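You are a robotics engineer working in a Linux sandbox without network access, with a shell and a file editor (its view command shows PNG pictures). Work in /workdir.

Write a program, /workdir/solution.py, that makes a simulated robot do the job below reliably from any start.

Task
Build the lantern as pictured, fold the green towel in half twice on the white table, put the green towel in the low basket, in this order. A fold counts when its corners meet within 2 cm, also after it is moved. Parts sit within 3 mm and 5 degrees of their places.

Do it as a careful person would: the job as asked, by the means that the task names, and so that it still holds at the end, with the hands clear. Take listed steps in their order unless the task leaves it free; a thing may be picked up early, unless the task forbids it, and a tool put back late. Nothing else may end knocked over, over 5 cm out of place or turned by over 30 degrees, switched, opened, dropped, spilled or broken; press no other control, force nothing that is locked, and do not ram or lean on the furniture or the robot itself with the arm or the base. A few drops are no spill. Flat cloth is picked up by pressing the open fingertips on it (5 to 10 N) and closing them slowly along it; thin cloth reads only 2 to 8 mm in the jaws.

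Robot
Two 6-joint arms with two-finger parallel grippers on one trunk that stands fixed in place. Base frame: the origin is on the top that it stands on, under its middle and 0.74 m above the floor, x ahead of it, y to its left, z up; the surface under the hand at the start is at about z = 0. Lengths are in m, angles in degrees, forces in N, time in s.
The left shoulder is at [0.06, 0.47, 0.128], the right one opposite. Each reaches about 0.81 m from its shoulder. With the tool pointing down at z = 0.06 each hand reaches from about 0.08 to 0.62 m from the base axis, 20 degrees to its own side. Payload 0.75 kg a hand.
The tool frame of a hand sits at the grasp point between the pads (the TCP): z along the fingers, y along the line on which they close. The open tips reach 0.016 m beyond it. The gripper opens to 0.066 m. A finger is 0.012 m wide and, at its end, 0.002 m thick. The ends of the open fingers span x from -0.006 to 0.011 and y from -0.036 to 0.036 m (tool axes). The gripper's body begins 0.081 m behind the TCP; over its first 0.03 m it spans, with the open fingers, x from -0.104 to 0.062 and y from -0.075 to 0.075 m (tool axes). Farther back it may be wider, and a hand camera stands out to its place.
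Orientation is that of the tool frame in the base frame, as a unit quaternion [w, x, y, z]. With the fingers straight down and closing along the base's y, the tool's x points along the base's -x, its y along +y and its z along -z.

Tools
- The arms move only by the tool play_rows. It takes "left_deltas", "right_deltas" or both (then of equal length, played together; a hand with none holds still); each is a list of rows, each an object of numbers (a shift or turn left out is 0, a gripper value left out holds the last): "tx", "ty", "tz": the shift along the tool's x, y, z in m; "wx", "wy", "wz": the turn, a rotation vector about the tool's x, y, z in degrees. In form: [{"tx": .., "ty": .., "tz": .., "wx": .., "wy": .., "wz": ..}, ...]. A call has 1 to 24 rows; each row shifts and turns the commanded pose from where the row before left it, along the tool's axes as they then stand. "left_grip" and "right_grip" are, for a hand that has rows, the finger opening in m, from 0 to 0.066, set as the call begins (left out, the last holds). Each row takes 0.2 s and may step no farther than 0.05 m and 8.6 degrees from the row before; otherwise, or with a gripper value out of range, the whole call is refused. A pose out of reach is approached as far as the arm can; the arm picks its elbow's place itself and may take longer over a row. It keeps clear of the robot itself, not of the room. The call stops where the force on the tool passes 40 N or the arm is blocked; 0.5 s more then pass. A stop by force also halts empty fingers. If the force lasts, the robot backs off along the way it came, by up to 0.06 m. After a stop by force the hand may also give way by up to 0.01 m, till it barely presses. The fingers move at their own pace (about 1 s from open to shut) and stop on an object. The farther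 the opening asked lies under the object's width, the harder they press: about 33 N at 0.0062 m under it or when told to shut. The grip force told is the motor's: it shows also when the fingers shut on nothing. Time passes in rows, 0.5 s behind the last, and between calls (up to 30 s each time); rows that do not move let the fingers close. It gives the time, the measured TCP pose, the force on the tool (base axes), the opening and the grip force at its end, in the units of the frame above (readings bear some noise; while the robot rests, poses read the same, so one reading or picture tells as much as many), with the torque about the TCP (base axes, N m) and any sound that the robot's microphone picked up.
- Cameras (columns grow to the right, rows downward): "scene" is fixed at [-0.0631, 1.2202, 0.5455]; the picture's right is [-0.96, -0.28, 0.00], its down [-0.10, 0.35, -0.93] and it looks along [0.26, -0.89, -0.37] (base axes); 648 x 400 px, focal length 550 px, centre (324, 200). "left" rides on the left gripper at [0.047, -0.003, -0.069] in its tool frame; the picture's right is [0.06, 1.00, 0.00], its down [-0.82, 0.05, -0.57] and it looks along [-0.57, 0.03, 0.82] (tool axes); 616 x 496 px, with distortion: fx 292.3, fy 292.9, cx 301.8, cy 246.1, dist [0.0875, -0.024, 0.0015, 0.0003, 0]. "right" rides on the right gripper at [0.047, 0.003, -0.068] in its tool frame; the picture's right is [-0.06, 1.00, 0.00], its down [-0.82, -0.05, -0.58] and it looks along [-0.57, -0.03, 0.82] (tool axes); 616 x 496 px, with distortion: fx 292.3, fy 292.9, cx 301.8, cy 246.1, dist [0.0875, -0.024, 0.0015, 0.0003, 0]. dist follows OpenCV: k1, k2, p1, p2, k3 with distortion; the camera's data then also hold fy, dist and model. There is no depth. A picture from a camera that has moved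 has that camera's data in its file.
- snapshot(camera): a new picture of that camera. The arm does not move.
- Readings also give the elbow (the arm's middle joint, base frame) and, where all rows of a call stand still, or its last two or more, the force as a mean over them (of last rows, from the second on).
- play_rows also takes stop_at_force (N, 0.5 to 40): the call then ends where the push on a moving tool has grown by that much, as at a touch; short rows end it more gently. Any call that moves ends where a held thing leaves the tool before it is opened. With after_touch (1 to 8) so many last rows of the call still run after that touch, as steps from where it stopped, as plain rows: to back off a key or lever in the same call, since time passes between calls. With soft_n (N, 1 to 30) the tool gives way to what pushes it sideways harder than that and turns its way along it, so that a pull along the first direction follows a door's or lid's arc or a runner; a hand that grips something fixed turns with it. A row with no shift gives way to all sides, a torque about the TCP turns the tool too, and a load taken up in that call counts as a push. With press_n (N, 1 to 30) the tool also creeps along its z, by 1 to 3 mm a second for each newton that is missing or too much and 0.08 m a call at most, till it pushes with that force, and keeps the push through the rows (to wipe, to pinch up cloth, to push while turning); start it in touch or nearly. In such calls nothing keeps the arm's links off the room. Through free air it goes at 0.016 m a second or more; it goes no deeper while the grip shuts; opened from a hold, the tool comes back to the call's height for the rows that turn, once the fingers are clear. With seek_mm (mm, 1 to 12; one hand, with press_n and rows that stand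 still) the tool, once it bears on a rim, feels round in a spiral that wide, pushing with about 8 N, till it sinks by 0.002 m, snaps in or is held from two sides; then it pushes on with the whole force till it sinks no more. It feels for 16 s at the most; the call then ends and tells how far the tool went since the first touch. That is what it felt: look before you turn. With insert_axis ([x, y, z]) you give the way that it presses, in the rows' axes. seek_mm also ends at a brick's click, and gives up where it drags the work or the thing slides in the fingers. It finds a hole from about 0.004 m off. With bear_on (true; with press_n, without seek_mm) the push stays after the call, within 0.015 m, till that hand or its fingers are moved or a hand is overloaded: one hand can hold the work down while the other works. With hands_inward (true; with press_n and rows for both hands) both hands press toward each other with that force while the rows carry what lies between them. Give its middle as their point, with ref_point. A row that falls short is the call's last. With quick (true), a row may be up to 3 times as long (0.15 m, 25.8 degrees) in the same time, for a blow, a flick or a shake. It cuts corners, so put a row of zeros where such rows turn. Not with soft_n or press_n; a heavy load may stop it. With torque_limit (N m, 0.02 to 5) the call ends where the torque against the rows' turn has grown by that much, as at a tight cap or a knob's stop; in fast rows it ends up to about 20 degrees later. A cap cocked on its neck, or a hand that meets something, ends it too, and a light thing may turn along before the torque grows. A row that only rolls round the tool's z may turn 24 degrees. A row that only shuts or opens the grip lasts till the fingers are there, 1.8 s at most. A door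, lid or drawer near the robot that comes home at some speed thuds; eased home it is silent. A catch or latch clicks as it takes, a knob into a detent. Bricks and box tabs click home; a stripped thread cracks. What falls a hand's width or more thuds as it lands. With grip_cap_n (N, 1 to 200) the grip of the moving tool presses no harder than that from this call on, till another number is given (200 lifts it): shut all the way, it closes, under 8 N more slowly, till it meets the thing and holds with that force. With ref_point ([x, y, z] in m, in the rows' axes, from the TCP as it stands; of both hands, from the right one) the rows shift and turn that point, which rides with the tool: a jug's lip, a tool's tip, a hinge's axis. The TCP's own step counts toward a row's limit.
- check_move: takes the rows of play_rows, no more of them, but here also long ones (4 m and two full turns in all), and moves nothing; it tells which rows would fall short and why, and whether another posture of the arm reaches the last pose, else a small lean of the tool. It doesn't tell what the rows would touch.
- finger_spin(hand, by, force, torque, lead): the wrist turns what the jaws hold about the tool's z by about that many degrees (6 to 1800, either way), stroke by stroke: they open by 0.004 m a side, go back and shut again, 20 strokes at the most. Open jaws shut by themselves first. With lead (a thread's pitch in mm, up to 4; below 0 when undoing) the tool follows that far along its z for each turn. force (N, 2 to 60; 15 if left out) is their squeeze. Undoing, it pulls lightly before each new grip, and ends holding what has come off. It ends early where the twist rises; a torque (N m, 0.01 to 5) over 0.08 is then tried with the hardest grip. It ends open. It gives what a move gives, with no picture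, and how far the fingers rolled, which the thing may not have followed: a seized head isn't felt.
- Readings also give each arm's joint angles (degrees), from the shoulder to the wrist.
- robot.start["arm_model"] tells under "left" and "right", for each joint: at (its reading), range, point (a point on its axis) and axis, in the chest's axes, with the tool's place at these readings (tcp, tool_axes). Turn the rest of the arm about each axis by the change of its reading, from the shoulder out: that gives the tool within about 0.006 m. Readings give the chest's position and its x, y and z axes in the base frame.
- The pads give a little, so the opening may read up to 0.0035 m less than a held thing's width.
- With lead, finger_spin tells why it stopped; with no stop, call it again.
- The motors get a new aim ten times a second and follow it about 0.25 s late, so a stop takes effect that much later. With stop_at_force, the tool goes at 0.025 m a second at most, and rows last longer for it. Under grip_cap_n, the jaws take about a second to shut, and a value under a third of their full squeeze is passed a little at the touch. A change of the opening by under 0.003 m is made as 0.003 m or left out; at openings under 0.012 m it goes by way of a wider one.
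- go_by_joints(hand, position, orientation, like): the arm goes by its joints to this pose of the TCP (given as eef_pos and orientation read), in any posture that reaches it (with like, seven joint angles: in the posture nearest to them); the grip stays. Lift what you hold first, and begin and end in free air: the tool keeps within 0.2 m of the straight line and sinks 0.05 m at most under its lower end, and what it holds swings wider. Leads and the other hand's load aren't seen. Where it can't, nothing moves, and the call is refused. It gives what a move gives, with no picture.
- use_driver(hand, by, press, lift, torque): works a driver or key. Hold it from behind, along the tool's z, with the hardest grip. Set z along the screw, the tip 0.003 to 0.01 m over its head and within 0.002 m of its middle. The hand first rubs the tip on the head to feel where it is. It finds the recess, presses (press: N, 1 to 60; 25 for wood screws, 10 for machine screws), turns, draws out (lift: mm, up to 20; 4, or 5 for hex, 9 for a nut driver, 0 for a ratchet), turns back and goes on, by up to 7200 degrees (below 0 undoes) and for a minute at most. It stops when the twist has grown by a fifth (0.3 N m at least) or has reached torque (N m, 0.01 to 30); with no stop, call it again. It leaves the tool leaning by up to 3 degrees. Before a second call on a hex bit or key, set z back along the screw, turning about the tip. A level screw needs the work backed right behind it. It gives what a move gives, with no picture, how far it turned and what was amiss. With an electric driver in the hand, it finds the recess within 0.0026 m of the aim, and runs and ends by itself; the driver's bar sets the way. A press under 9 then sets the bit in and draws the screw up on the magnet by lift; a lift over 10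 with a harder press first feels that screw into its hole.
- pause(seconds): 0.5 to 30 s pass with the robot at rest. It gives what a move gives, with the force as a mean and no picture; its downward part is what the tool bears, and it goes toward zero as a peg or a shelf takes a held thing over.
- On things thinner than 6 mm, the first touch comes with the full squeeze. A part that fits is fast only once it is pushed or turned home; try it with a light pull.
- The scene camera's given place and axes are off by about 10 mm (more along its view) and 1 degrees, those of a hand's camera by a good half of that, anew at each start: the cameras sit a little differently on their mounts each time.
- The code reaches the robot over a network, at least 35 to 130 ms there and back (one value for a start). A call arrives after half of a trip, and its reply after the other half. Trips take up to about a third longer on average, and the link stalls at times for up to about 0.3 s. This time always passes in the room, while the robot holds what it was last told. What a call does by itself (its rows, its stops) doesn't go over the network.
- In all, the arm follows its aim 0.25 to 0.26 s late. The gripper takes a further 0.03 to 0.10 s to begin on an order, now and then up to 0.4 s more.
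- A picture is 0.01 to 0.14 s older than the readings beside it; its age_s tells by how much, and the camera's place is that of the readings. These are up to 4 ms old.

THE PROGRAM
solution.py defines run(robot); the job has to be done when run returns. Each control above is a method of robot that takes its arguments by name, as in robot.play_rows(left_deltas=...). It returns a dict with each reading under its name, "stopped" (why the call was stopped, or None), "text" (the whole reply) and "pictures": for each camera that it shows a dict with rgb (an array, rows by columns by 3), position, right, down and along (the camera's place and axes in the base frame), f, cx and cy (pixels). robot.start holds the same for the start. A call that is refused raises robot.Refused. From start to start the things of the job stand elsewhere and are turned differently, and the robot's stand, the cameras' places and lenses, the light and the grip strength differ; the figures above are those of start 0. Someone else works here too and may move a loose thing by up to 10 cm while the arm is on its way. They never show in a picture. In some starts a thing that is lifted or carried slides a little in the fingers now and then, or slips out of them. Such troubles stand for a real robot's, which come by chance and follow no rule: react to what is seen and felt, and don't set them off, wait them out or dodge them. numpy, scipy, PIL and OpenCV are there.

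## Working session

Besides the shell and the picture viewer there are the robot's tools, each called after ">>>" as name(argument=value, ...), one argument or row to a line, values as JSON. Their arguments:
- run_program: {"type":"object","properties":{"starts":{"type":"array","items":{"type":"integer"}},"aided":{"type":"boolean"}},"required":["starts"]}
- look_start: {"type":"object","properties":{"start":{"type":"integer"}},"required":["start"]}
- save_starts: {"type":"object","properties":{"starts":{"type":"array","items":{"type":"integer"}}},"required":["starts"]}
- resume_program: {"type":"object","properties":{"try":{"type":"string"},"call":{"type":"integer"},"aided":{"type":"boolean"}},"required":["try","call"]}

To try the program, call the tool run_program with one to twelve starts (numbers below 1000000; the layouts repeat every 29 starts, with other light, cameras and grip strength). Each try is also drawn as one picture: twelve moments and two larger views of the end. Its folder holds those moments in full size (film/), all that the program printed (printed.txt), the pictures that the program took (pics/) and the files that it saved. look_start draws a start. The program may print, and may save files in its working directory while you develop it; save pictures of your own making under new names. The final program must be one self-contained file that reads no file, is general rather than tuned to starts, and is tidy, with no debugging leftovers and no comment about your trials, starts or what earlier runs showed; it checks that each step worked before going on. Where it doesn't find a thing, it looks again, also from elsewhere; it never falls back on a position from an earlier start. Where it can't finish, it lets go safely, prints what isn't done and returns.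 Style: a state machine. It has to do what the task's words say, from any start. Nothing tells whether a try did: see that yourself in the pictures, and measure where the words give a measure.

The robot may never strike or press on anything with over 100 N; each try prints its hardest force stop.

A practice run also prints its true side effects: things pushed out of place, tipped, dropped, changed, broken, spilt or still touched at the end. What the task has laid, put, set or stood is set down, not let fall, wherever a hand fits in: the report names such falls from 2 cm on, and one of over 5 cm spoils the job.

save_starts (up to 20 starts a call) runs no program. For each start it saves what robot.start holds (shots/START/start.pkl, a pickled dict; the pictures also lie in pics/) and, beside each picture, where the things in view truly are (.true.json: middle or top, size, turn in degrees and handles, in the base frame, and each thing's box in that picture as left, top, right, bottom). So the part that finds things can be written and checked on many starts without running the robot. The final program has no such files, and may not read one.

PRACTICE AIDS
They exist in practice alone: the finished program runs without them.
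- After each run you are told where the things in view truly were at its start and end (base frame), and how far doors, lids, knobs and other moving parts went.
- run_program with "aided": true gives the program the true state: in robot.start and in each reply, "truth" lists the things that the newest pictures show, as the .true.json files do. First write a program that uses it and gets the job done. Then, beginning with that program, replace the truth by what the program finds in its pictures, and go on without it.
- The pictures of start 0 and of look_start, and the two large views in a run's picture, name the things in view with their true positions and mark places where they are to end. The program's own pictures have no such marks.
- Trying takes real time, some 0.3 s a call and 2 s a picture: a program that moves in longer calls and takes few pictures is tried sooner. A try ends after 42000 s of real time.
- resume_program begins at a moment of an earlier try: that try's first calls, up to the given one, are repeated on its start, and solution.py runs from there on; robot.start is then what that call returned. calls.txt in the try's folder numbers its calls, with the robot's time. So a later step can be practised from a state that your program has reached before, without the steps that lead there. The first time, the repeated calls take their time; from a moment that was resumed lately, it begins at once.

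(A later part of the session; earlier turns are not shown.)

```bash
cd /workdir; cat src/90_job*; cat src/50_lantern*
```

```text
# ---------------------------------------------------------------- the job

class Job:
    """The state machine. Each state does one step and names the next; trouble leads to its fallback state."""

    FALLBACK = {"survey": "survey", "place_foot": "put_back", "pick_part": "put_back", "stand_part_up": "put_back",
                "fit_part": "put_back", "check_part": "put_back", "put_back": "put_back", "find_basket": "find_basket",
                "even_end": "even_side", "even_side": "pick_up_towel", "check_basket": "finish", "even_in_basket": "finish"}
    SETBACKS, ATTEMPTS = 16, 10            # allowed for one part or one fold; and how often the towel is handled for a fold
    TOLERANCE = {1: 0.023, 2: 0.045}       # how far apart the corners of a fresh fold may seem to lie
    MEETING = 0.02                         # and how far in the end

    def __init__(self, robot):
        self.rig = Rig(robot)
        self.lantern, self.towel = Lantern(self.rig), None
        self.state, self.setbacks, self.attempts = "survey", 0, 0
        self.parts = list(PARTS)           # still to be put in place
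        self.carried = False               # whether the part in turn has been over the lantern
        self.good_folds, self.in_basket = 0, False

    def step(self):
        try:
            self.state = getattr(self, self.state)()
        except (Trouble, self.rig.robot.Refused) as trouble:
            print(f"{self.state}: {trouble}")
            note("TROUBLE", trouble)
            self.setbacks += 5 if self.state in ("survey", "check_fold") else 1     # more looks seldom show more
            if self.state == "finish":
                self.state = None
            else:
                self.state = self.FALLBACK.get(self.state, "let_go") if self.setbacks <= self.SETBACKS else "finish"

    def park(self, arm, bearing):
        arm.travel(Pose(at_height(arm.shoulder + direction(bearing) * 0.24, 0.24), hand_axes(bearing)), 0.2, OPEN)

    def survey(self):
        self.park(self.rig.right, 40)
        self.lantern.survey(-2 * self.setbacks)
        self.park(self.rig.left, 0)
        self.lantern.calibrate_other_arm(self.rig.right)
        self.park(self.rig.right, 40)
        return "place_foot"

    def next_part(self):
        self.parts.pop(0)
        self.setbacks, self.carried = 0, False
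        return "pick_part" if self.parts else "find_basket"

    def place_foot(self):
        site = self.lantern.site()
        if length((site - self.lantern.places[FOOT])[:2]) > 0.01:
            self.lantern.pick(FOOT)
            self.lantern.set_down(FOOT, site)
            if not self.lantern.find_foot(self.rig.left.look(), 0.006):
                raise Trouble("the foot does not stand where it was set down")
        return self.next_part()

    def pick_part(self):
        self.lantern.pick(self.parts[0])
        return "stand_part_up" if is_lying(Pose(R=self.lantern.tilt)) else "fit_part"

    def stand_part_up(self):
        self.lantern.set_down(self.parts[0], self.lantern.stood_at)
        return "pick_part"

    def fit_part(self):
        self.carried = True
        self.lantern.fit(self.parts[0])
        return "check_part"

    def check_part(self):
        self.carried = False
        if not self.lantern.is_seated(self.parts[0]):
            raise Trouble(f"the {self.parts[0].name} does not sit in its place")
        self.lantern.accept(self.parts[0])
        return self.next_part()

    def put_back(self):
        fallen = self.lantern.part_lost or self.carried and not self.lantern.is_holding()
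        self.lantern.put_back(self.parts[0])
        self.carried, self.lantern.part_lost = fallen, False
        if self.lantern.foot_lost:
            self.lantern.look_for(FOOT)
        if self.parts[0] is FOOT:
            return "place_foot"
        return "check_part" if fallen else "pick_part"

    def find_basket(self):
        self.towel = self.towel or Towel(self.rig, self.lantern.places[FOOT])
        self.towel.find_basket()
        return "look_at_towel"

    def look_at_towel(self):
        towel = self.towel
        towel.look_over()
        if self.good_folds == 2 and towel.hands.basket.overstep(towel.spread.middle[None]) < 0:
            return "check_basket"
        self.good_folds = min(self.good_folds, towel.folds)
        if towel.folds > self.good_folds:
            return "check_fold"
        if towel.folds == 0 and towel.flaps():
            return "open_flap"
        return "slide_towel" if towel.out_of_place() else ("fold_once", "fold_twice", "even_end")[towel.folds]

    def attempt(self, action):
        """Does something to the towel, unless that has been tried too often."""
        self.attempts += 1
        if self.attempts > self.ATTEMPTS:
            self.setbacks = self.SETBACKS
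            raise Trouble("the towel does not do as it should")
        action()

    def open_flap(self):
        self.attempt(self.towel.open_flap)
        return "look_at_towel"

    def slide_towel(self):
        self.attempt(self.towel.slide)
        return "look_at_towel"

    def fold_once(self):
        self.attempt(self.towel.fold_once)
        return "look_at_towel"

    def fold_twice(self):
        self.attempt(self.towel.fold_twice)
        return "look_at_towel"

    def check_fold(self):
        if self.towel.misfit() > self.TOLERANCE[self.towel.folds]:
            print("check_fold: the corners do not meet")
            return "open_fold"
        self.good_folds, self.setbacks, self.attempts = self.towel.folds, 0, 0
        return "slide_towel" if self.towel.out_of_place() else ("fold_twice", "even_end")[self.good_folds - 1]

    def open_fold(self):
        self.attempt(self.towel.open_fold)
        return "look_at_towel"

    def even_end(self):
        return "even_end" if self.towel.even_up(OPEN_END, 0.0) else "even_side"

    def even_side(self):
        if self.towel.even_up(OPEN_SIDE, 0.0):
            return "even_side"
        return "slide_towel" if self.towel.out_of_place() else "pick_up_towel"

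    def pick_up_towel(self):
        self.attempt(self.towel.pick_up)
        return "lay_in_basket"

    def lay_in_basket(self):
        self.towel.lay_in()
        return "check_basket"

    def check_basket(self):
        self.in_basket = self.towel.lies_in_basket()
        return "even_in_basket" if self.in_basket else "finish"

    def even_in_basket(self):
        return "even_in_basket" if self.towel.even_up(OPEN_END, Basket.FLOOR) else "finish"

    def let_go(self):
        self.towel.hands.let_go()
        return "find_basket" if self.good_folds == 2 else "look_at_towel"

    def finish(self):
        """Frees both hands, takes them out of the way and tells what is left undone."""
        undone = [f"the lantern's {shape.name} is not in its place" for shape in self.parts]
        undone += ["the towel is not folded twice"] * (self.good_folds < 2) + ["the towel is not in the basket"] * (not self.in_basket)
        if self.in_basket and self.towel.ledges.get(OPEN_END, [np.inf])[-1] > self.MEETING:
            undone.append("the corners of the towel are not seen to meet")
        print("Not done: " + "; ".join(undone) if undone else "Done.")
        if self.towel:
            self.towel.hands.let_go()
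        elif self.lantern.held is not None:
            self.lantern.put_back(self.parts[0])
        self.park(self.rig.left, -20)
        self.park(self.rig.right, 20)


def run(robot):
    job = Job(robot)
    while job.state:
        job.step()


# ---------------------------------------------------------------- building the lantern

SEAT = {FOOT: 0.0, CUP: 0.024, TEALIGHT: 0.0287, GLASS: 0.024, BAND: 0.024, CROWN: 0.088}    # above the table
MOUTH = {FOOT: 0.0, CUP: 0.030, TEALIGHT: 0.038, GLASS: 0.030, BAND: 0.094, CROWN: 0.094}   # where it enters
# Where the fingertips take each part: how far ahead of them its axis is, their height on it and its width there.
# The band is wider than the jaws open, so it is taken by a chord.
GRIP = {FOOT: (0.0, 0.025, 0.055), CUP: (0.0, 0.008, 0.045), TEALIGHT: (0.0, 0.010, 0.038),
        GLASS: (0.0, 0.050, 0.062), BAND: (0.019, 0.003, 0.065), CROWN: (0.0, 0.008, 0.064)}
BAND_SQUEEZE = 0.0626                                      # a harder grip would shoot it out of the jaws
CLEAR_HEIGHT = 0.135

# Looks over the left arm's side of the table: bearing, reach, height, yaw from the bearing, lean.
SURVEY = [(-35, 0.33, 0.23, 0, 15), (-65, 0.33, 0.23, 0, 10), (-75, 0.17, 0.22, -15, -3), (-35, 0.16, 0.22, 0, -3),
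          (5, 0.17, 0.22, 10, -3), (0, 0.33, 0.23, 0, 15), (-5, 0.36, 0.21, -75, 10), (-25, 0.44, 0.20, -110, 5),
          (-55, 0.42, 0.20, 80, 10), (-65, 0.30, 0.19, 60, 20)]
SURVEY_AGAIN = [(-45, 0.42, 0.2, 20, 10), (-20, 0.42, 0.2, 0, 10), (5, 0.42, 0.2, 10, 10), (25, 0.28, 0.22, 0, 5),
                (-15, 0.25, 0.2, 30, 0), (-55, 0.24, 0.2, -30, 0), (-70, 0.38, 0.2, -50, 5), (-80, 0.26, 0.2, -45, 5),
                (-40, 0.30, 0.2, 150, 0), (-60, 0.44, 0.2, 0, 5)]


def hand_hull(opening):
    """Points on the outside of the hand, tool frame."""
    half = opening / 2 / MM
    fingers = [(x + (x - 2.5) * share * 1.3, side * (half + 3 + 19 * share), 16 - 44 * share)
               for x in (-6, 2.5, 11) for side in (1, -1) for share in (0, 0.25, 0.5, 1, 1.5)]
    body = [(x, y, -81) for x in (-35, 0, 35) for y in (-75, -40, 0, 40, 75)]
    ends = [(x, y, z) for x, z in ((-104, -81), (-70, -81), (45, -52), (66, -62)) for y in (-25, 0, 25)]
    return np.array(fingers + body + ends) * MM


def clearance(points, posts):
    """Least distance of points from upright posts (x, y, radius, height)."""
    aside = np.linalg.norm(points[:, None, :2] - posts[:, :2], axis=2) - posts[:, 2]
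    above = points[:, 2:] - posts[:, 3]
    return np.where((aside > 0) & (above > 0), np.hypot(aside, above), np.maximum(aside, above)).min()


def is_lying(part):
    return part.tilt() > 45


class Lantern:
    """The left arm's work: it finds the parts and fits them together one by one."""

    def __init__(self, rig):
        self.rig, self.arm = rig, rig.left
        self.places = {}                   # where each loose part, and the foot, stands
        self.fitted = []                   # parts that sit on the foot
        self.views, self.ground = [], None
        self.held = None                   # pose of the part in the hand, tool frame
        self.taken_at = None               # the hand's pose when it took that part
        self.width, self.lean, self.tries = 0.0, 0.0, 0
        self.blocked = []                  # poses that the hand did not get down to
        self.tilt = np.eye(3)              # of the part in turn, if it lies askew or on its side
        self.stood_at = None               # where that part last stood upright on the table
        self.foot_lost = self.part_lost = False

    def stack(self, foot=None):
        foot = self.places[FOOT] if foot is None else foot
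        return {shape: Pose(foot + UP * SEAT[shape]) for shape in [FOOT] + self.fitted}

    def standing(self, but=None):
        things = {**{shape: Pose(place) for shape, place in self.places.items()}, **self.stack()}
        return {shape: pose for shape, pose in things.items() if shape is not but}

    def look_around(self, stations, turn=0):
        views = []
        for bearing, reach, height, yaw, lean in stations:
            place = at_height(self.arm.shoulder + direction(bearing) * reach, height)
            self.arm.travel(Pose(place, hand_axes(bearing + yaw + turn, lean)), CLEAR_HEIGHT, OPEN)
            views.append(self.arm.look())
        return views

    def sightings_in(self, views, slack):
        for view in views:
            view.place()
        found = [sight(view, shape, Pose(place), self.standing(but=shape), slack, least=0.72)
                 for view in views for shape, place in self.places.items()]
        return [s for s in found if s and s.extent > 0.4 and colour_fits(s)]

    def survey(self, turn):
        """Finds all parts, with every look turned aside by so much, and calibrates the left arm on them."""
        views = self.look_around(SURVEY, turn)
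        self.arm.get_to_know_camera(views)
        for slack, stations in ((0.06, []), (0.015, []), (0.015, SURVEY_AGAIN)):
            views += self.look_around(stations, turn)
            for view in views:
                view.place()
            sightings = agreed([s for view in views for s in spot_parts(view, PARTS, slack)], 1.2 * slack)
            if len(sightings) < 6:
                raise Trouble("hardly any of the lantern's parts are in sight")
            self.places = calibrate([self.arm], sightings, {})
            if slack < 0.05 and len(self.places) == len(PARTS):
                self.views = views
                return
        raise Trouble("some of the lantern's parts are not in sight")

    def calibrate_other_arm(self, arm):
        """The right arm looks at the same parts, so that both arms agree on where things are."""
        nearest = sorted(self.places.values(), key=lambda place: place[1])
        views = []
        for i, (bearing, reach, height, twist) in enumerate([(55, 0.33, 0.25, 0), (70, 0.45, 0.17, -35), (62, 0.56, 0.24, 35),
                                                             (50, 0.52, 0.27, -30), (72, 0.55, 0.16, 30), (65, 0.42, 0.30, 0),
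                                                             (72, 0.37, 0.17, 30)]):
            place = at_height(arm.shoulder + direction(bearing) * reach, height)
            pose = arm.viewpoint(place, nearest[i % 3], twist)
            if arm.reaches(pose):
                arm.go(pose, OPEN)
                views.append(arm.look())
        arm.get_to_know_camera(views)
        for view in views:
            view.place()
        sightings = [s for view in views for s in spot_parts(view, PARTS, 0.08)]
        sightings = [s for s in sightings if length(s.pose.p - self.places[s.shape]) < 0.11]
        if len(sightings) < 3:
            raise Trouble("the right hand does not see the lantern's parts")
        calibrate([arm], sightings, self.places)
        sightings = self.sightings_in(self.views + views, 0.01)
        self.places.update(calibrate([self.arm, arm], sightings, {}))
        for view in self.views:
            view.place()
        self.ground = Ground(self.views, self.places, self.arm.shoulder)

    def gripping(self, shape, part, yaw, lean):
        """The hand's pose when it holds a part that has this pose; yaw and lean count as if the part stood upright."""
        ahead, height, _ = GRIP[shape]
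        height += 0.004 * np.sin(np.radians(abs(lean)))
        return part.shifted(-UP * 0.007 * is_lying(part)) * tips_at(UP * height - direction(yaw) * ahead, hand_axes(yaw, lean))

    def opening_for(self, shape):
        return min(OPEN, GRIP[shape][2] + 0.012)

    def rated_ways(self, shape, part, yaws, leans, headroom=0.06):
        """The yaws and leans at which the hand can take a part that has this pose, rated by their ease and the room round it."""
< truncated lines 324-426 >
...hes(middle):
                ways.append((free + room - 0.15 * abs(aside), height, [middle] if aside else []))
        _, height, stops = max(ways, key=lambda way: way[0])
        for pose in stops + [goal]:
            arm.travel(pose, height)

    def site(self):
        """Where to build: a spot with room round it, in easy reach and well away from the towel."""
        spots = self.ground.chart.points().reshape(-1, 3)
        reach = np.linalg.norm(spots[:, :2] - self.arm.shoulder[:2], axis=1)
        gaps = np.min([np.linalg.norm(spots - place, axis=1) - shape.radius
                       for shape, place in self.places.items() if shape is not FOOT], axis=0) - FOOT.radius
        room = self.ground.room.ravel()
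        merit = (2 * np.minimum(gaps, 0.045) + np.minimum(spots[:, 1] - self.ground.towel_side, 0.29) + np.minimum(room, 0.12)
                 - 0.3 * np.maximum(np.abs(reach - 0.32) - 0.05, 0))
        staying = np.linalg.norm(spots - self.places[FOOT], axis=1) < 0.005
        usable = (gaps > 0.015) & (room > 0.07) & (self.ground.bare_room.ravel() > 0.03) & (0.2 < reach) & (reach < 0.45)
        return spots[np.where(staying, merit + 0.015, np.where(usable, merit, -1)).argmax()]

    def pick(self, shape):
        arm, part = self.arm, Pose(self.places[shape], self.tilt)
        level, askew = part.p[2] if part.p[2] > 0.01 else 0.0, part.tilt() > 1
        self.tries += 1
        if is_lying(part):
            yaw, self.lean, part = self.way_to_lying(shape, part)
            over = UP * (shape.radius + 0.015)
        else:
            yaw, self.lean = self.best_way(shape, part, range(-20, 36, 5), pitch=22.5 if shape is BAND else 10)
            over = part.R[:, 2] * (shape.height - GRIP[shape][1] + 0.004)
        back = -direction(yaw) * (0.005 if shape is BAND else 0.0)       # the band is nudged into the jaws
        least = 0.42 if shape is BAND else 0.55                          # its inside mirrors the table
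        lookout = self.gripping(shape, part.shifted(over), yaw, self.lean) * Pose([0.012, 0, -0.045])
        arm.travel(lookout, CLEAR_HEIGHT, self.opening_for(shape))
        for slack in (0.012, 0.003):
            found = sight(arm.look(), shape, part, self.standing(but=shape), slack, lean=4 if askew else 0.3, least=least)
            if not found:
                self.look_for(shape)
                raise Trouble(f"the {shape.name} has been moved")
            ray = found.pose.p - found.view.camera.p
            place = found.pose.p + ray * (np.clip(found.pose.p[2], level - 0.002, level + 0.004) - found.pose.p[2]) / ray[2]
            part = Pose(place, tipped(found.pose.R[:, 2] * [1, 1, not is_lying(part)]) if askew else part.R)
            hover = self.gripping(shape, part.shifted(over + back), yaw, self.lean)
            note("pick", shape.name, yaw, self.lean, place / MM, found)
            for attempt in range(6):
                miss = (hover.outward(TIPS) - arm.tips) @ about_z(yaw)
                if length(miss) < 0.002 and abs(miss[1]) < max(0.0005, (self.opening_for(shape) - GRIP[shape][2]) / 5):
                    break
                arm.play(arm.ease_down(hover, 0.005))
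                if slack > 0.01:
                    break
        self.places[shape], self.tilt = place, part.R
        self.stood_at = self.stood_at if level else place
        grip = self.gripping(shape, part, yaw, self.lean)
        arm.move(grip.shifted(back), grip.shifted(-1.4 * back), step=0.003, free=False)
        for attempt in range(3):
            high = arm.tips[2] - grip.outward(TIPS)[2]
            if abs(high) < 0.001:
                break
            if high > 0.005:
                self.blocked.append(grip)
                raise Trouble(f"the fingers do not get down beside the {shape.name}")
            arm.move(arm.target.shifted(-UP * high), step=0.001, free=False)
        if shape is BAND:
            place = self.places[BAND] = at_height(arm.tips + direction(yaw) * GRIP[BAND][0], place[2])
        arm.hold_still(5, grip=BAND_SQUEEZE if shape is BAND else 0)
        self.held, self.taken_at, self.width = arm.pose.inverse() * Pose(place, part.R), arm.target, arm.opening
        note("gripped", arm.opening / MM, (arm.pose.p - arm.target.p) / MM, arm.force)
        if abs(arm.opening - GRIP[shape][2]) > (0.0008 if shape is BAND else 0.005):
            raise Trouble(f"the fingers have missed the {shape.name}")
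        arm.move(arm.target.shifted(unit(over) * 0.04), step=0.01)
        self.measure_held(shape, arm.look(), 0.005, 4 if askew else 1.5)

    def is_holding(self):
        least = BAND_SQUEEZE + 0.0006 if self.width > BAND_SQUEEZE + 0.0015 else max(0.03, self.width - 0.003)
        return self.held is not None and least < self.arm.opening < self.width + 0.002

    def measure_held(self, shape, view, slack=0.004, lean=1.5):
        found = sight(view, shape, view.tool * self.held, self.standing(but=shape), slack, lean, least=0.45)
        if not found or not self.is_holding():
            raise Trouble(f"the {shape.name} is not held as it should be")
        self.held = view.tool.inverse() * found.pose
        note("held", self.held.p / MM, found.pose.R[:2, 2] * 57.3, found, self.arm.opening / MM)

    def measure_seat(self, shape, view, slack):
        """The lantern's axis at table level, from the outlines of the foot and the glass; None if neither shows."""
        in_hand = {shape: view.tool * self.held}
        seen = self.find_foot(view, slack, in_hand)
        found = [self.places[FOOT]] if seen else []
        foot, things = self.places[FOOT], {**self.standing(), **in_hand}
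        glass = GLASS in self.fitted and sight(view, GLASS, things.pop(GLASS), things, least=0.6)
        if glass and glass.extent > 0.2:
            ray = glass.pose.outward(UP * GLASS.height) - view.camera.p
            rim = view.camera.p + ray * (foot[2] + SEAT[GLASS] + GLASS.height - view.camera.p[2]) / ray[2]
            note("glass", rim / MM, glass)
            if length((rim - foot)[:2]) < 0.004:
                found.append(at_height(rim, foot[2]))
        return np.mean(found, axis=0) if found else None

    def upright(self, yaw):
        """The hand's axes that have the held part upright."""
        R = hand_axes(yaw, self.lean)
        return turned(np.degrees(np.cross(R @ self.held.R[:, 2], UP))) @ R

    def holding_at(self, place, R):
        return Pose(place - R @ self.held.p, R)

    def let_go(self, shape):
        arm = self.arm
        start = arm.target.shifted(UP * np.clip(arm.pose.p[2] - arm.target.p[2], 0.0, 0.01))
        if length(start.p - arm.target.p) > 0.001:
            arm.move(start.shifted(-UP * 0.0005), free=False)
        for attempt in range(3):
            arm.hold_still(3, grip=self.opening_for(shape))
            if arm.opening > self.opening_for(shape) - (0.0005 if shape is BAND else 0.003):
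                break
            arm.hold_still(2, grip=arm.opening - 0.005)        # the gripper ignores an order that changes too little
        self.held = None
        away = -unit(at_height(start.R[:, 2] - start.R[:, 0], 0))
        if shape is BAND:
            start = start.shifted(away * 0.025 + UP * 0.002)
        arm.move(start, start.shifted(UP * 0.02), start.shifted(UP * 0.05 + away * 0.001 * max(self.lean, 0)), step=0.006)

    def put_back(self, shape):
        """Frees the hand; a part that it still holds goes back where it was taken."""
        arm = self.arm
        arm.hold_still(1)
        if self.is_holding() and length(arm.target.p - self.taken_at.p) > 0.003:
            self.carry(shape, self.taken_at.shifted(UP * 0.02))
            arm.move(self.taken_at, step=0.004, free=False)
        self.let_go(shape)

    def set_down(self, shape, place):
        arm = self.arm
        R = self.upright(self.best_way(shape, Pose(place), [self.lean])[0])
        self.carry(shape, self.holding_at(place + UP * 0.02, R))
        self.measure_held(shape, arm.look())
        arm.move(self.holding_at(place - UP * 0.003, R), step=0.003, free=False)
        self.places[shape], self.tilt = at_height((arm.pose * self.held).p, 0), np.eye(3)
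        self.let_go(shape)

    def lookouts(self, shape, view):
        """Poses near that of the view from which the foot should show beside the held part, the best first."""
        rated = []
        for shift in Chart((-0.12, -0.12), (0.13, 0.13), 0.06).points(0.05).reshape(-1, 3):
            pose = view.tool.shifted(shift)
            if self.arm.reaches(pose) and self.ground.chart.lookup(self.ground.room, pose.p[None]) > 0.08:
                things = {**self.stack(self.places[FOOT] - shift), shape: view.tool * self.held}
                outline = Outline(view, FOOT, things.pop(FOOT), things)
                shown = view.shows(outline.pixels).sum() if len(outline.pixels) else 0
                rated.append((shown / outline.whole - 1.5 * length(shift), pose))
        return [pose for _, pose in sorted(rated, key=lambda entry: -entry[0])[:4]]

    def carry_to_lantern(self, shape):
        """Brings the held part over the lantern, also if that has been moved; gives the hand's yaw and the axis."""
        arm = self.arm
        top = max(SEAT[other] + other.height for other in self.stack())
        for attempt in range(3):
            foot = self.places[FOOT]
            yaw, _ = self.best_way(shape, Pose(foot + UP * SEAT[shape]), [self.lean], top + 0.03 - SEAT[shape])
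            self.carry(shape, self.holding_at(foot + UP * (top + 0.02), self.upright(yaw)))
            view = arm.look()
            self.measure_held(shape, view)
            if self.find_foot(view, 0.012, {shape: view.tool * self.held}):
                return yaw, self.places[FOOT]
            for lookout in self.lookouts(shape, view):
                arm.go(lookout)
                view = arm.look()
                if self.find_foot(view, 0.12, {shape: view.tool * self.held}):
                    break
            else:
                break
            if length(self.places[FOOT] - foot) < 0.01:
                return yaw, self.places[FOOT]
        self.foot_lost = True
        raise Trouble("the foot is not where it was")

    def fit(self, shape):
        """Pecks at the seat, in a widening search, till the part goes in; then lowers it home."""
        arm = self.arm
        yaw, axis = self.carry_to_lantern(shape)
        hover = max(MOUTH[shape] + 0.004, *(SEAT[other] + other.height for other in self.stack()))
        hover += 0.016 if shape is TEALIGHT else 0.0           # any lower, its outline mingles with the cup's
        nudge = np.zeros(3)

        def height():
            return (arm.pose * self.held).p[2] - axis[2]

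        for attempt in range(12):
            R = self.upright(yaw)
            arm.play(arm.ease_down(self.holding_at(axis + nudge + UP * hover, R), 0.005))
            view = arm.look()
            self.measure_held(shape, view)
            nudge = 0.5 * nudge - 0.6 * at_height((arm.pose * self.held).p - axis, 0)
            measured = self.measure_seat(shape, view, 0.003)
            axis = axis if measured is None else measured
            aim = axis + nudge + direction(137.5 * attempt) * 0.0008 * np.sqrt(max(0, attempt - 1))
            arm.play(arm.ease_down(self.holding_at(aim + UP * (MOUTH[shape] - 0.005), R), 0.010), free=False)
            note("peck", ((arm.pose * self.held).p - axis - UP * MOUTH[shape]) / MM, arm.force)
            if height() > MOUTH[shape] - 0.002:
                continue
            for depth in (0.004, 0.007):
                arm.move(self.holding_at(aim + UP * (SEAT[shape] - depth), R), step=0.003, free=False)
                note("down", ((arm.pose * self.held).p - axis - UP * SEAT[shape]) / MM, arm.force, arm.opening / MM)
                if height() > SEAT[shape] - depth + 0.0015:
                    break
            else:
                self.foot_lost = True
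                raise Trouble(f"the {shape.name} meets no seat")
            if not self.is_holding():
                raise Trouble(f"the {shape.name} has slipped")
            if height() < SEAT[shape] + 0.0015:
                self.let_go(shape)
                return
        raise Trouble(f"the {shape.name} does not go in")

    def band_shows(self, view):
        """Whether the lower end of the glass, seen from the side, is covered by something dark."""
        foot = self.places[FOOT]
        spokes = np.array([direction(heading(view.camera.p - foot) + angle) for angle in range(-50, 51, 5)])
        band, glass = (np.median([sample(view.light, view.project(foot + spokes * radius + UP * (SEAT[BAND] + z)))[:, 0] for z in heights])
                       for radius, heights in ((BAND.radius, (0.012, 0.014)), (GLASS.radius, (0.024, 0.03))))
        note("band", band * 100, glass * 100)
        return band < 0.5 * glass

    def is_seated(self, shape):
        """Looks whether the part sits in its place; one that lies askew on the lantern is noted as loose there."""
        arm = self.arm
        for turn in (None, 0, 50, -50):
            if turn is not None:
                yaw = arm.bearing(self.places[FOOT]) + turn
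                back, height = (0.11, 0.09) if shape is BAND else (0.05, 0.15)
                pose = arm.viewpoint(self.places[FOOT] - direction(yaw) * back + UP * height, self.places[FOOT] + UP * SEAT[shape])
                if not arm.reaches(pose, pose.shifted(UP * 0.06)):
                    continue
                arm.travel(pose, CLEAR_HEIGHT)
            elif shape is BAND:
                continue
            view = arm.look()
            if not self.find_foot(view, 0.006, {shape: Pose(self.places[FOOT] + UP * SEAT[shape])}):
                continue
            if shape is BAND:
                return self.band_shows(view)
            seat = self.places[FOOT] + UP * SEAT[shape]
            askew = (Pose(seat + UP * 0.005 + direction(angle) * 0.003, tipped(UP - direction(angle) * 0.25))
                     for angle in range(0, 360, 45))
            found = (sight(view, shape, Pose(seat), self.standing(but=shape), 0.004, lean=3, least=0.65)
                     or clearest(sight(view, shape, guess, self.standing(but=shape), 0.004, lean=5, least=0.75) for guess in askew))
            note("after", found and (found.pose.p - seat) / MM, found and found.pose.tilt(), found)
            if found and found.extent > 0.3 and found.pose.p[2] > seat[2] - 0.003 and (shape is GLASS or colour_fits(found)):
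                if length((found.pose.p - seat)[:2]) < 0.004 and found.pose.p[2] < seat[2] + 0.0025 and found.pose.tilt() < 4:
                    return True
                if turn is not None:
                    self.places[shape], self.tilt = found.pose.p, tipped(found.pose.R[:, 2])
                    return False
        return False

    def accept(self, shape):
        self.fitted.append(shape)
        self.tilt = np.eye(3)
        del self.places[shape]
```

```bash
cd /workdir; sed -n 135,242p src/50_lantern.py
```

```text
    def rated_ways(self, shape, part, yaws, leans, headroom=0.06):
        """The yaws and leans at which the hand can take a part that has this pose, rated by their ease and the room round it."""
        posts = [(*pose.p[:2], other.radius, pose.p[2] + other.height) for other, pose in self.standing(but=shape).items()
                 if length((pose.p - part.p)[:2]) > 0.015]
        base = self.arm.shoulder[:2]
        posts = np.array(posts + [(*base, 0.11, 0.012), (*base, 0.06, 0.2), (0, 0, 0.05, 0.5)])
        hull, bearing = hand_hull(self.opening_for(shape)), self.arm.bearing(part.p)
        ways = []
        for lean in leans:
            for yaw in yaws:
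                pose = self.gripping(shape, part, yaw, lean)
                joints = [self.arm.joints_for(p, margin=5) for p in (pose, pose.shifted(UP * headroom))]
                if all(q is not None and 36 < q[2] < 155 for q in joints):      # bent any farther, the arm meets itself
                    points = pose.outward(hull)
                    room = min(clearance(points, posts), 0.02) + min(self.ground.chart.lookup(self.ground.room, points).min(), 0.01)
                    awkward = 0.7 * abs(lean + 10) if shape is BAND else (0.5 if lean < 0 else 0.2) * abs(lean)
                    awkward += sum(4 for tried in self.blocked if length(tried.p - pose.p) < 0.02 and length(tried.R - pose.R) < 0.5)
                    ways.append((room / MM - awkward - 0.04 * abs(wrapped(yaw - bearing)), yaw, lean))
        return ways

    def best_way(self, shape, part, leans, headroom=0.06, pitch=10):
        """The best of yaws that lie `pitch` apart; each new try turns them on, so that the fingers meet other spots."""
        bearing, widest = self.arm.bearing(part.p), 160 if shape is BAND else 130
        turns = wrapped(np.arange(0, 360, pitch) + 0.4 * pitch * self.tries - bearing)
        ways = self.rated_ways(shape, part, bearing + turns[np.abs(turns) < widest], leans, headroom)
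        if not ways:
            raise Trouble(f"the {shape.name} is out of reach")
        return max(ways)[1:]

    def way_to_lying(self, shape, part):
        """The end of a lying part that is to be its foot, and the yaw and lean that let the hand stand it up."""
        ways = []
        for end in (part, Pose(part.outward(UP * shape.height), tipped(-part.R[:, 2]))):
            for side, lean in np.ndindex(2, 4):
                yaw, lean = heading(end.R[:, 2]) + 180 * side, (40 + 5 * lean) * (1 - 2 * side)
                if self.rated_ways(shape, Pose(self.stood_at), self.arm.bearing(self.stood_at) + np.arange(-120, 121, 20), [lean]):
                    remote = length(end.p - self.stood_at) / 0.008         # a thing topples away from where it stood
                    ways += [(merit - remote, *way, end) for merit, *way in self.rated_ways(shape, end, [yaw], [lean])]
        if not ways:
            raise Trouble(f"the {shape.name} lies out of reach")
        return max(ways, key=lambda way: way[0])[1:]

    def find_foot(self, view, slack, in_hand=None):
        """Sights the foot under the parts that sit on it; a large slack searches the table round about."""
        def others(foot):
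            things = {**self.standing(), **self.stack(foot), **(in_hand or {})}
            return {shape: pose for shape, pose in things.items() if shape is not FOOT}

        place = self.places[FOOT]
        if slack > 0.02:
            place = search_table(view, FOOT, Pose(place), others(place), slack).p
        found = sight(view, FOOT, Pose(place), others(place), min(slack, 0.012), least=0.75)
        if found and found.extent > 0.2 and abs(found.pose.p[2]) < 0.006:
            self.places[FOOT], self.foot_lost = found.pose.p, False
            note("foot", found.pose.p / MM, found)
            return True
        return False

    def find_loose(self, view, shape):
        """Searches the table round the part's last place, away from the other parts."""
        others = self.standing(but=shape)
        found = sight(view, shape, search_table(view, shape, Pose(self.places[shape]), {}, 0.12), others, 0.006, least=0.55)
        if not found or found.extent < 0.5 or abs(found.pose.p[2]) > shape.doubt or not colour_fits(found):
            return False
        if any(length((found.at_level(0) - pose.p)[:2]) < 0.8 * (shape.radius + other.radius) for other, pose in others.items()):
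            return False
        self.places[shape] = found.at_level(0)
        return True

    def look_for(self, shape):
        """Looks for a part that is not where it was: from near by, then from all over."""
        arm, was = self.arm, self.places[shape]
        stations = sorted(SURVEY + SURVEY_AGAIN, key=lambda s: length(
            (arm.shoulder + direction(s[0]) * s[1] + direction(s[0] + s[3]) * 0.08 - was)[:2]))
        self.tilt, self.part_lost = np.eye(3), False
        for station in stations:
            view, = self.look_around([station])
            found = [s for s in spot_parts(view, PARTS, max(0.012, shape.doubt)) if s.shape is shape]
            if found:
                self.places[shape] = found[0].at_level(0)
            if self.find_foot(view, 0.12) if shape is FOOT else found or self.find_loose(view, shape):
                return
            lying = shape is GLASS and spot_lying(view, shape)
            if lying:
                self.places[shape], self.tilt = lying.p, lying.R
                note("lying", lying.p / MM, heading(lying.R[:, 2]))
                return
        self.part_lost = True
        raise Trouble(f"the {shape.name} is not in sight")

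    def carry(self, shape, goal):
        """Takes the held part to a pose: round the other things rather than over them, and no higher than it takes."""
        arm, things, hull = self.arm, self.standing(but=shape), hand_hull(self.arm.opening)
        start, end = (at_height((pose * self.held).p, 0) for pose in (arm.target, goal))
        ways = []
        for aside in (0.0, 0.04, -0.04, 0.08, -0.08, 0.12, -0.12):
            bend = np.cross(UP, unit(end - start)) * aside
            way = np.vstack([np.linspace(start, (start + end) / 2 + bend, 10), np.linspace((start + end) / 2 + bend, end, 10)])
            gaps = {other: np.linalg.norm(way[:, :2] - pose.p[:2], axis=1).min() for other, pose in things.items()}
            height = max([0.02] + [things[other].p[2] + other.height for other in things if gaps[other] < 0.17]) + 0.022 + GRIP[shape][1]
            free = min([0.01] + [gaps[other] - other.radius - shape.radius for other in self.places if other not in (shape, FOOT)])
            poses = [arm.target.toward(goal, share).shifted(bend * (1 - abs(2 * share - 1))) for share in (0.25, 0.5, 0.75)]
            room = min(0.025, *(self.ground.chart.lookup(self.ground.room, pose.outward(hull)).min() for pose in poses))
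            middle = arm.above(poses[1], height)
            if not aside or arm.reaches(middle):
                ways.append((free + room - 0.15 * abs(aside), height, [middle] if aside else []))
        _, height, stops = max(ways, key=lambda way: way[0])
        for pose in stops + [goal]:
```

```bash
cd /workdir; sed -n 238,345p src/70_towel.py
```

```text
        arm, height = pinch.arm, level((layers + 1) // 2)
        frame = Pose(at_height(corner.tip, 0), about_z(pinch.inward))

        def poses(nod):
            lookout = frame.outward(np.array([0.01, np.clip(pinch.aside, -0.02, 0.02), 0])) - pinch.axes(0, max(nod, 0))[:, 2] * 0.08
            places = [(lookout, 4 * layers)] + [(frame.outward(np.array([x, y, 0])), tilt) for x, y, tilt in stations]
            return [tips_at(place, pinch.axes(tilt, nod)) for place, tilt in places]

        for attempt in range(2):
            nods = [nod for nod in range(-30, 31, 3) if at_ease(arm, *poses(nod))]
            if not nods:
                raise Trouble("an edge of the towel is out of reach")
            pinch.nod = min(nods, key=abs)
            self.reach(arm, poses(pinch.nod)[0])
            view = arm.look()
            guess, corner = corner, find_corner(view, Corner(at_height(corner.tip, height), corner.inward), 0.035, uppermost=False)
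            if corner is None:
                raise Trouble("a corner of the towel is not where it was")
            frame = Pose(at_height(corner.tip, 0), frame.R)
            if length((corner.tip - guess.tip)[:2]) < 0.025:
                break
        return frame, frame.inward(np.pad(Spread([view], height).rim, ((0, 0), (0, 1))))

    def straddle(self, pinch, corner, layers):
        """Sets the open fingers astride the edge beside a corner and presses them down."""
        arm, lean = pinch.arm, rise_angle(layers, pinch.opening)
        scooping = [(pinch.depth, pinch.aside, rise_angle(layers, 0))] if layers > 1 else []
        frame, rim = self.sight_edge(pinch, corner, layers, [(0.01, pinch.aside, lean)] + scooping)
        edge, R = frame.outward(np.array([edge_at(rim, pinch.aside), pinch.aside, 0])), pinch.axes(lean, pinch.nod)
        middle = edge + pinch.along * (pinch.depth - pinch.opening / 2)
        touch = self.touch(arm, middle + UP * layers * 0.002, R, pinch.opening)
        give = 0.007 * length((middle - arm.shoulder)[:2])             # the arm is the softer the farther it reaches
        arm.move(tips_at(at_height(middle, touch - give), R), step=0.002, free=False)
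        pinch.depth, pinch.aside = (arm.tips - edge) @ pinch.along + pinch.opening / 2, frame.inward(arm.tips)[1]
        note("pinch", arm.side, "nod", pinch.nod, "off", frame.inward(edge)[0] / MM, "touch", touch / MM, "a", pinch.depth / MM, "side", pinch.aside / MM, arm.force)

    def narrow(self, arm, opening, pose, step):
        """Sets the grip on the way to a pose; loose cloth between the fingers comes and goes, so that is no slip."""
        for attempt in range(3):
            try:
                return arm.play(arm.line(pose, step=step) + [None] * (1 if opening else 3), opening, free=False)
            except Slip:
                continue
            except Jam:
                pose = pose.shifted(UP * 0.002)

    def scoop(self, pinch):
        """Shuts the fingers on two layers in stages. The inner one pins them, the outer one scoops along the table."""
        pin = pinch.arm.target.outward(TIPS) + pinch.gape(pinch.opening, rise_angle(2, pinch.opening))
        for opening, lift in ((0.037, 0), (0.026, 0), (0.014, 0.0007), (0, 0.002)):
            lean = rise_angle(2, opening)
            self.narrow(pinch.arm, opening, pinch.pose(pin + UP * lift - pinch.gape(opening or 0.006, lean), lean), 0.007)

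    def slice_under(self, pinch, corner):
        """Draws the outer fingertip along the edge and in under all four layers; then the inner one comes down on them."""
        arm, way = pinch.arm, [(share * pinch.depth, pinch.aside - beside) for share, beside in SLICE]
        frame, rim = self.sight_edge(pinch, corner, 4, [(x + 0.02, y, SLICE_LEAN) for x, y in way])
        places = [frame.outward(np.array([x + edge_at(rim, y), y, 0])) for x, y in way]

        def outer_tip_at(place, opening=pinch.opening):
            return pinch.pose(place + pinch.gape(opening, SLICE_LEAN), SLICE_LEAN)

        start = outer_tip_at(places[0])
        if self.basket.clearance(start.outward(hand_hull(pinch.opening))) < 0.005:
            raise Trouble("the basket is in the hand's way")
        arm.play(arm.line(start.shifted(UP * 0.025)), pinch.opening)
        table = UP * (self.touch(arm, start.outward(TIPS), start.R) - start.outward(TIPS)[2] - 0.001)
        note("pinch", arm.side, "depth", pinch.depth / MM, "edge", np.array([edge_at(rim, y) for x, y in way]) / MM, "nod", pinch.nod, "touch", table[2] / MM + 1)
        arm.move(*(outer_tip_at(place + table) for place in places), step=0.005, free=False)
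        for opening in (0.035, 0.02, 0):
            self.narrow(arm, opening, outer_tip_at(places[-1] + table, opening or 0.012), 0.005)

    def tug(self, pinch, pin):
        """Draws the uppermost layer toward the edge: the outer fingertip pins those that stand out, the inner one drags it."""
        arm, narrower = pinch.arm, pinch.opening - TUG_STROKE
        start = pinch.pose(pin + pinch.gape(pinch.opening, TUG_LEAN), TUG_LEAN)
        in_basket = self.basket.overstep(pin[None]) < 0
        if in_basket and self.basket.overstep(start.outward(hand_hull(pinch.opening))) > 0:
            raise Trouble("the basket is in the hand's way")
        arm.play(arm.line(start.shifted(UP * 0.035)), pinch.opening)
        self.touch(arm, start.outward(TIPS), start.R, deepest=0.0095 if in_basket else 0.016)    # wires let a fingertip sink in
        note("tips", (arm.target.p - start.p + pin) / MM, arm.force, "room", self.basket.overstep(start.outward(hand_hull(pinch.opening))) / MM)
        self.narrow(arm, narrower, arm.target.shifted(-pinch.gape(TUG_STROKE, TUG_LEAN)), 0.007)
        self.narrow(arm, narrower, arm.target.shifted(UP * 0.04 - pinch.along * 0.014), 0.005)

    def carry(self, stops, summit, free=False):
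        """Moves the hands together through their stops; after so many of these there is no way back."""
        self.paths = {arm: [arm.aim] + track(arm, stops[arm]) for arm in stops}
        self.summit = sum(stop[2] for stop in next(iter(stops.values()))[:summit])
        note("room", *[min(self.room(a, a.true_pose(q), 0.005) for q in p[len(p) // 2:]) / MM for a, p in self.paths.items()])
        self.rig.play({arm: path[1:] for arm, path in self.paths.items()}, {}, free=free)
        note("carried", *[(arm.tips - stops[arm][-1][0]) / MM for arm in stops], *[arm.opening / MM for arm in stops])
        self.paths = {}

    def release(self, *arms, opening=0.04, away=UP * 0.05):
        self.rig.play({arm: [None] * 4 for arm in arms}, {arm: opening for arm in arms}, free=False)
        self.rig.play({arm: track(arm, [(arm.target.outward(TIPS) + away, arm.target.R, 5)]) for arm in arms}, {})

    def let_go(self):
        """Ends a carry that was cut short, at its nearer end, and opens the hands there."""
        paths, self.paths = self.paths, {}
        if any(EMPTY < arm.opening < 0.03 for arm in paths):
            row = int(np.mean([np.abs(np.array(path) - arm.joints).sum(1).argmin() for arm, path in paths.items()]))
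            self.rig.play({arm: path[row:] if row > self.summit else path[row:0:-1] for arm, path in paths.items()}, {}, free=False)
        for arm in (self.left, self.right):
            if EMPTY < arm.opening < 0.03 and arm.tips[2] > 0.1:
                arm.play(track(arm, [(at_height(arm.tips, 0.09), arm.target.R, 12)]), free=False)
            if arm.opening < 0.03 or arm.tips[2] < 0.03:
```

```bash
cd /workdir; cat src/30_arm.py; cat mk.sh final.sh
```

```text
# ---------------------------------------------------------------- arms

UPPER_ARM, FOREARM, HAND = np.array([0.05955, 0.0, 0.3]), 0.3, 0.1998
JOINT_LIMITS = np.array([[-172, -100, 22, -100, 12, -170], [172, 67, 174, 100, 122, 170]])
ELBOW_LIMIT = -0.575                                       # there may be a wall on the right
FRICTION = np.array([0.17, 0.17, 0.4, 0.2, 0.22, 0.15])    # how far each joint trails its command, degrees
SHOULDER_FRICTION, SHOULDER_SAG = 1.1, 2.45                # more of it, and sag, for each metre of reach
STILL = dict.fromkeys(("tx", "ty", "tz", "wx", "wy", "wz"), 0.0)
OPEN = 0.066
TIPS = np.array([0.0025, 0.0, 0.016])                      # between the fingertips, tool frame


def tips_at(point, R):
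    return Pose(point - R @ TIPS, R)


class Arm:
    """One arm: its kinematics, its calibration and its moves. Poses are true poses unless named otherwise."""

    def __init__(self, rig, side):
        self.rig, self.side = rig, side
        start = rig.robot.start
        self.shoulder = np.add(start["arm_model"][side]["point"][1], start["chest position"])
        self.errors = np.zeros(12)         # joint offsets; shift and turn of the hand on the wrist (mm, degrees)
        self.tint = np.ones(3)             # the white table as this hand's camera shows it
        self.read(start)
        picture = start["pictures"][side]
        axes = Rotation.from_matrix(np.c_[picture["right"], picture["down"], picture["along"]]).as_matrix()
        self.mount = self.read_pose.inverse() * Pose(picture["position"], axes)
        self.restart()

    def read(self, reply):
        w, x, y, z = reply[self.side + "_orientation"]
        self.read_pose = Pose(reply[self.side + "_eef_pos"], Rotation.from_quat([x, y, z, w]).as_matrix())
        self.joints = self.solve(self.read_pose, stretch=True)
        self.opening = reply[self.side + "_gripper_width"]
        self.force = np.array(reply[self.side + "_ft_force"])

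    def chain(self, joints):
        upper = about_z(joints[0]) @ about_y(joints[1])
        fore = upper @ about_y(joints[2])
        R = fore @ about_z(joints[3]) @ about_y(joints[4]) @ about_z(joints[5])
        return Pose(self.shoulder + upper @ UPPER_ARM + fore[:, 2] * FOREARM + R[:, 2] * HAND, R)

    def solve(self, pose, stretch=False):
        """Joint angles, elbow up, for a pose as the arm reads it; None beyond its reach."""
        wrist = pose.p - pose.R[:, 2] * HAND - self.shoulder
        upper, skew = length(UPPER_ARM), np.arctan2(UPPER_ARM[0], UPPER_ARM[2])
        cosine = (wrist @ wrist - upper ** 2 - FOREARM ** 2) / (2 * upper * FOREARM)
        if abs(cosine) > 1 and not stretch:
            return None
        bend = np.arccos(np.clip(cosine, -1, 1))
        lift = (np.arctan2(length(wrist[:2]), wrist[2]) - skew
                - np.arctan2(FOREARM * np.sin(bend), upper + FOREARM * np.cos(bend)))
        waist, lift, elbow = heading(wrist), np.degrees(lift), np.degrees(bend + skew)
        M = (about_z(waist) @ about_y(lift + elbow)).T @ pose.R
        return np.array([waist, lift, elbow, heading(M[:, 2]), np.degrees(np.arccos(np.clip(M[2, 2], -1, 1))),
                         heading([-M[2, 0], M[2, 1]])])

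    def true_pose(self, joints, errors=None):
        errors = self.errors if errors is None else errors
        return self.chain(joints + errors[:6]) * Pose.of(errors[6:])

    def joints_for(self, pose, margin=0.0):
        """The readings at which the hand truly has this pose; None where it cannot."""
        joints = self.solve(pose * Pose.of(self.errors[6:]).inverse())
        if joints is None:
            return None
        joints = joints - self.errors[:6]
        elbow = self.shoulder + about_z(joints[0]) @ about_y(joints[1]) @ UPPER_ARM
        free = (JOINT_LIMITS[0] + margin < joints).all() and (joints < JOINT_LIMITS[1] - margin).all() and elbow[1] > ELBOW_LIMIT
        return joints if free else None

    def reaches(self, *poses):
        return all(self.joints_for(pose) is not None for pose in poses)

    @property
    def pose(self):
        return self.true_pose(self.joints)

    @property
    def tips(self):
        return self.pose.outward(TIPS)

    @property
    def target(self):
        return self.true_pose(self.aim)

    def bearing(self, point):
        return heading(np.asarray(point)[:2] - self.shoulder[:2])

    def needs(self, pose):
        joints = self.joints_for(pose)
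        if joints is None:
            raise Trouble(f"the {self.side} hand cannot reach {pose.p.round(3)}")
        return joints

    def swing(self, pose, start=None):
        """Joint angles, row by row, of an arc about the shoulder to this pose."""
        start, goal = self.aim if start is None else start, self.needs(pose)
        first, last = (self.chain(np.r_[0, q[1:]]).p - self.shoulder for q in (start, goal))
        travel = length(last - first) + np.radians(abs(goal[0] - start[0])) * max(first[0], last[0])
        turn = np.abs(goal - start)
        spin = abs(goal[0] - start[0] - goal[5] + start[5]) + turn[3] + abs((goal - start)[[1, 2, 4]].sum())
        count = int(max(travel / 0.04, spin / 7.5, turn.max() / 12)) + 1
        path = []
        for share in np.linspace(0, 1, count + 1)[1:-1]:
            joints = start + (goal - start) * share
            place = self.shoulder + about_z(joints[0]) @ (first + (last - first) * share)
            path.append(self.solve(Pose(place, self.chain(joints).R), stretch=True))
        return path + [goal]

    def line(self, *poses, step=0.02, start=None):
        """Joint angles, row by row, of straight lines through these poses."""
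        start, path = start or self.target, []
        for pose in poses:
            count = int(max(length(pose.p - start.p) / step, length(turn_of(start.R.T @ pose.R)) / 7.5)) + 1
            path += [self.needs(start.toward(pose, (i + 1) / count)) for i in range(count)]
            start = pose
        return path

    def rows_to(self, joints):
        """Rows to these joint angles; the command leads each joint by its friction."""
        reach = length((self.chain(joints).p - self.shoulder)[:2])
        friction = FRICTION + np.eye(6)[1] * SHOULDER_FRICTION * reach
        self.lead = np.clip(self.lead + 8 * (joints - self.aim), -friction, friction)
        self.aim = joints
        start, goal = self.command, self.chain(joints + self.lead - np.eye(6)[1] * SHOULDER_SAG * (reach - 0.24))
        whole = start.inverse() * goal
        count = int(max(length(whole.p) / 0.049, length(turn_of(whole.R)) / 8.5)) + 1
        rows = []
        for i in range(count):
            pose = start.toward(goal, (i + 1) / count)
            step = self.command.inverse() * pose
            shift, turn = step.p.round(4), turn_of(step.R).round(2)       # as finely as the robot takes them
            rows.append(dict(zip(STILL, map(float, np.r_[shift, turn]))))
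            self.command = self.command * Pose(shift, turned(turn))
        return rows

    def restart(self):
        """After a stop the robot's command starts afresh from where the hand is."""
        self.command, self.aim, self.lead, self.trust = self.read_pose, self.joints, np.zeros(6), 1.0

    def follow_press(self):
        """A call with a set push moves the command along the fingers, to somewhat beyond the touch."""
        along = self.read_pose.R[:, 2]
        self.command = self.command.shifted(along * ((self.read_pose.p - self.chain(self.aim).p) @ along + 0.01))
        self.aim, self.trust = self.joints, 1.0

    def learn(self):
        """A hand that has come to rest off its aim in free air tells where the command really is."""
        aim = self.chain(self.aim)
        self.command = aim.toward(self.read_pose, self.trust) * aim.inverse() * self.command
        self.trust = max(0.5, self.trust * 0.7)

    def play(self, path, grip=None, **options):
        return self.rig.play({self: path}, {self: grip}, **options)

    def go(self, pose, grip=None):
        return self.play(self.swing(pose), grip)

    def move(self, *poses, step=0.02, **options):
        return self.play(self.line(*poses, step=step), **options)

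    def hold_still(self, rows, grip=None, **options):
        return self.play([None] * rows, grip, free=False, **options)

    def above(self, pose, height):
        """The pose with the fingertips raised to this height, drawn in or out where the reach ends."""
        lifted = pose.shifted(UP * max(0.0, height - pose.outward(TIPS)[2]))
        for inward in sorted(np.arange(-0.06, 0.2, 0.01), key=abs) if lifted.p[2] > pose.p[2] else []:
            drawn_in = lifted.shifted(-direction(self.bearing(pose.p)) * inward)
            if self.reaches(drawn_in) and self.needs(drawn_in)[2] > 32:
                return drawn_in
        return pose

    def rise(self, height):
        """Rows that bring the fingertips up to this height."""
        start = self.target
        top = self.above(start, height)
        return self.line(top, step=0.03) if top.p[2] > start.p[2] + 0.005 else []

    def travel(self, pose, height, grip=None):
        """Goes to a pose with the fingertips at least this high on the way."""
        above = self.above(pose, height)
        path = self.rise(height)
        path += self.swing(above, start=path[-1] if path else None)
        if above.p[2] > pose.p[2]:
            path += self.line(pose, step=0.025, start=above)
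        return self.play(path, grip)

    def ease_down(self, pose, drop):
        """Rows that come straight down onto a pose; each joint ends from the same side every time."""
        top, start = pose.shifted(UP * drop), self.target
        path = self.line(start.shifted(UP * max(0.0, top.p[2] - start.p[2])), top, step=0.008)
        side = np.where(self.needs(pose) - path[-1] < -0.02, -1, 1)
        return path + [path[-1] - side * [0.3, 0, 0, 0.5, 0, 0], path[-1], path[-1]] + self.line(pose, step=0.002, start=top)

    def look(self):
        return View(self.rig.robot.snapshot(camera=self.side)["pictures"][self.side], self)

    def get_to_know_camera(self, views):
        self.mount = find_mount(views, self.mount)
        self.tint = np.median([view.white / view.white[1] for view in views], axis=0)

    def viewpoint(self, place, spot, twist=0.0):
        """The hand at `place` with `spot` in the part of the picture that the fingers leave free."""
        sight = spot - place - UP * 0.06
        lean = np.degrees(np.arctan2(length(sight[:2]) + 0.04, -sight[2])) - 24
        return Pose(place, turned(unit(sight) * twist) @ hand_axes(heading(sight), lean))


class Rig:
    """Both arms and the calls that move them."""

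    def __init__(self, robot):
        self.robot = robot
        self.left, self.right = Arm(self, "left"), Arm(self, "right")

    def play(self, paths, grips, free=True, **options):
        """Plays paths of joint angles together; None is a row that stands still."""
        todo = {arm: list(path) for arm, path in paths.items()}
        while any(todo.values()):
            rows = {arm: [] for arm in todo}
            while any(todo.values()) and max(map(len, rows.values())) < 21:
                for arm, path in todo.items():
                    joints = path.pop(0) if path else None
                    rows[arm] += [STILL] if joints is None else arm.rows_to(joints)
                for some in rows.values():
                    some += [STILL] * (max(map(len, rows.values())) - len(some))
            call = {arm.side + "_deltas": some for arm, some in rows.items()}
            call.update({arm.side + "_grip": float(np.clip(grip, 0, OPEN)) for arm, grip in grips.items() if grip is not None})
            reply = self.robot.play_rows(**call, **options)
            self.left.read(reply)
            self.right.read(reply)
            cut_short = reply["stopped"] or any("out of reach" in key for key in reply)
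            for arm in todo:
                if cut_short:
                    arm.restart()
                elif "press_n" in options:
                    arm.follow_press()
                elif free and not any(todo.values()):
                    arm.learn()
            if reply["stopped"] and "stop_at_force" not in options:
                reason = reply["stopped"].split(";")[0]
                raise (Slip if "left the tool" in reason else Jam if "force" in reason else Trouble)(reason)
            if cut_short:
                break
        return reply
#!/bin/bash
# usage: mk.sh [python lines]  builds the practice solution.py from src/*, the practice hooks and the given lines
cd /workdir; (cat src/*.py dev/note.py dev/hooks.py; for x in "$@"; do if [ -f "$x" ]; then cat "$x"; else echo "$x"; fi; done) > solution.py; python3 -c "import ast;ast.parse(open('/workdir/solution.py').read())" && wc -l solution.py
#!/bin/bash
# builds the tidy solution.py
cd /workdir; cat src/*.py | grep -v -E '^\s*note\(|^\s*at = arm\.tips|self\.force = ' | sed -e "s/; tr(self, '')//" > solution.py
python3 -c "import ast;ast.parse(open('/workdir/solution.py').read())" && wc -l solution.py; grep -n -E 'note\(|\btr\(|truth|open\(|pickle|print\(' solution.py
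```

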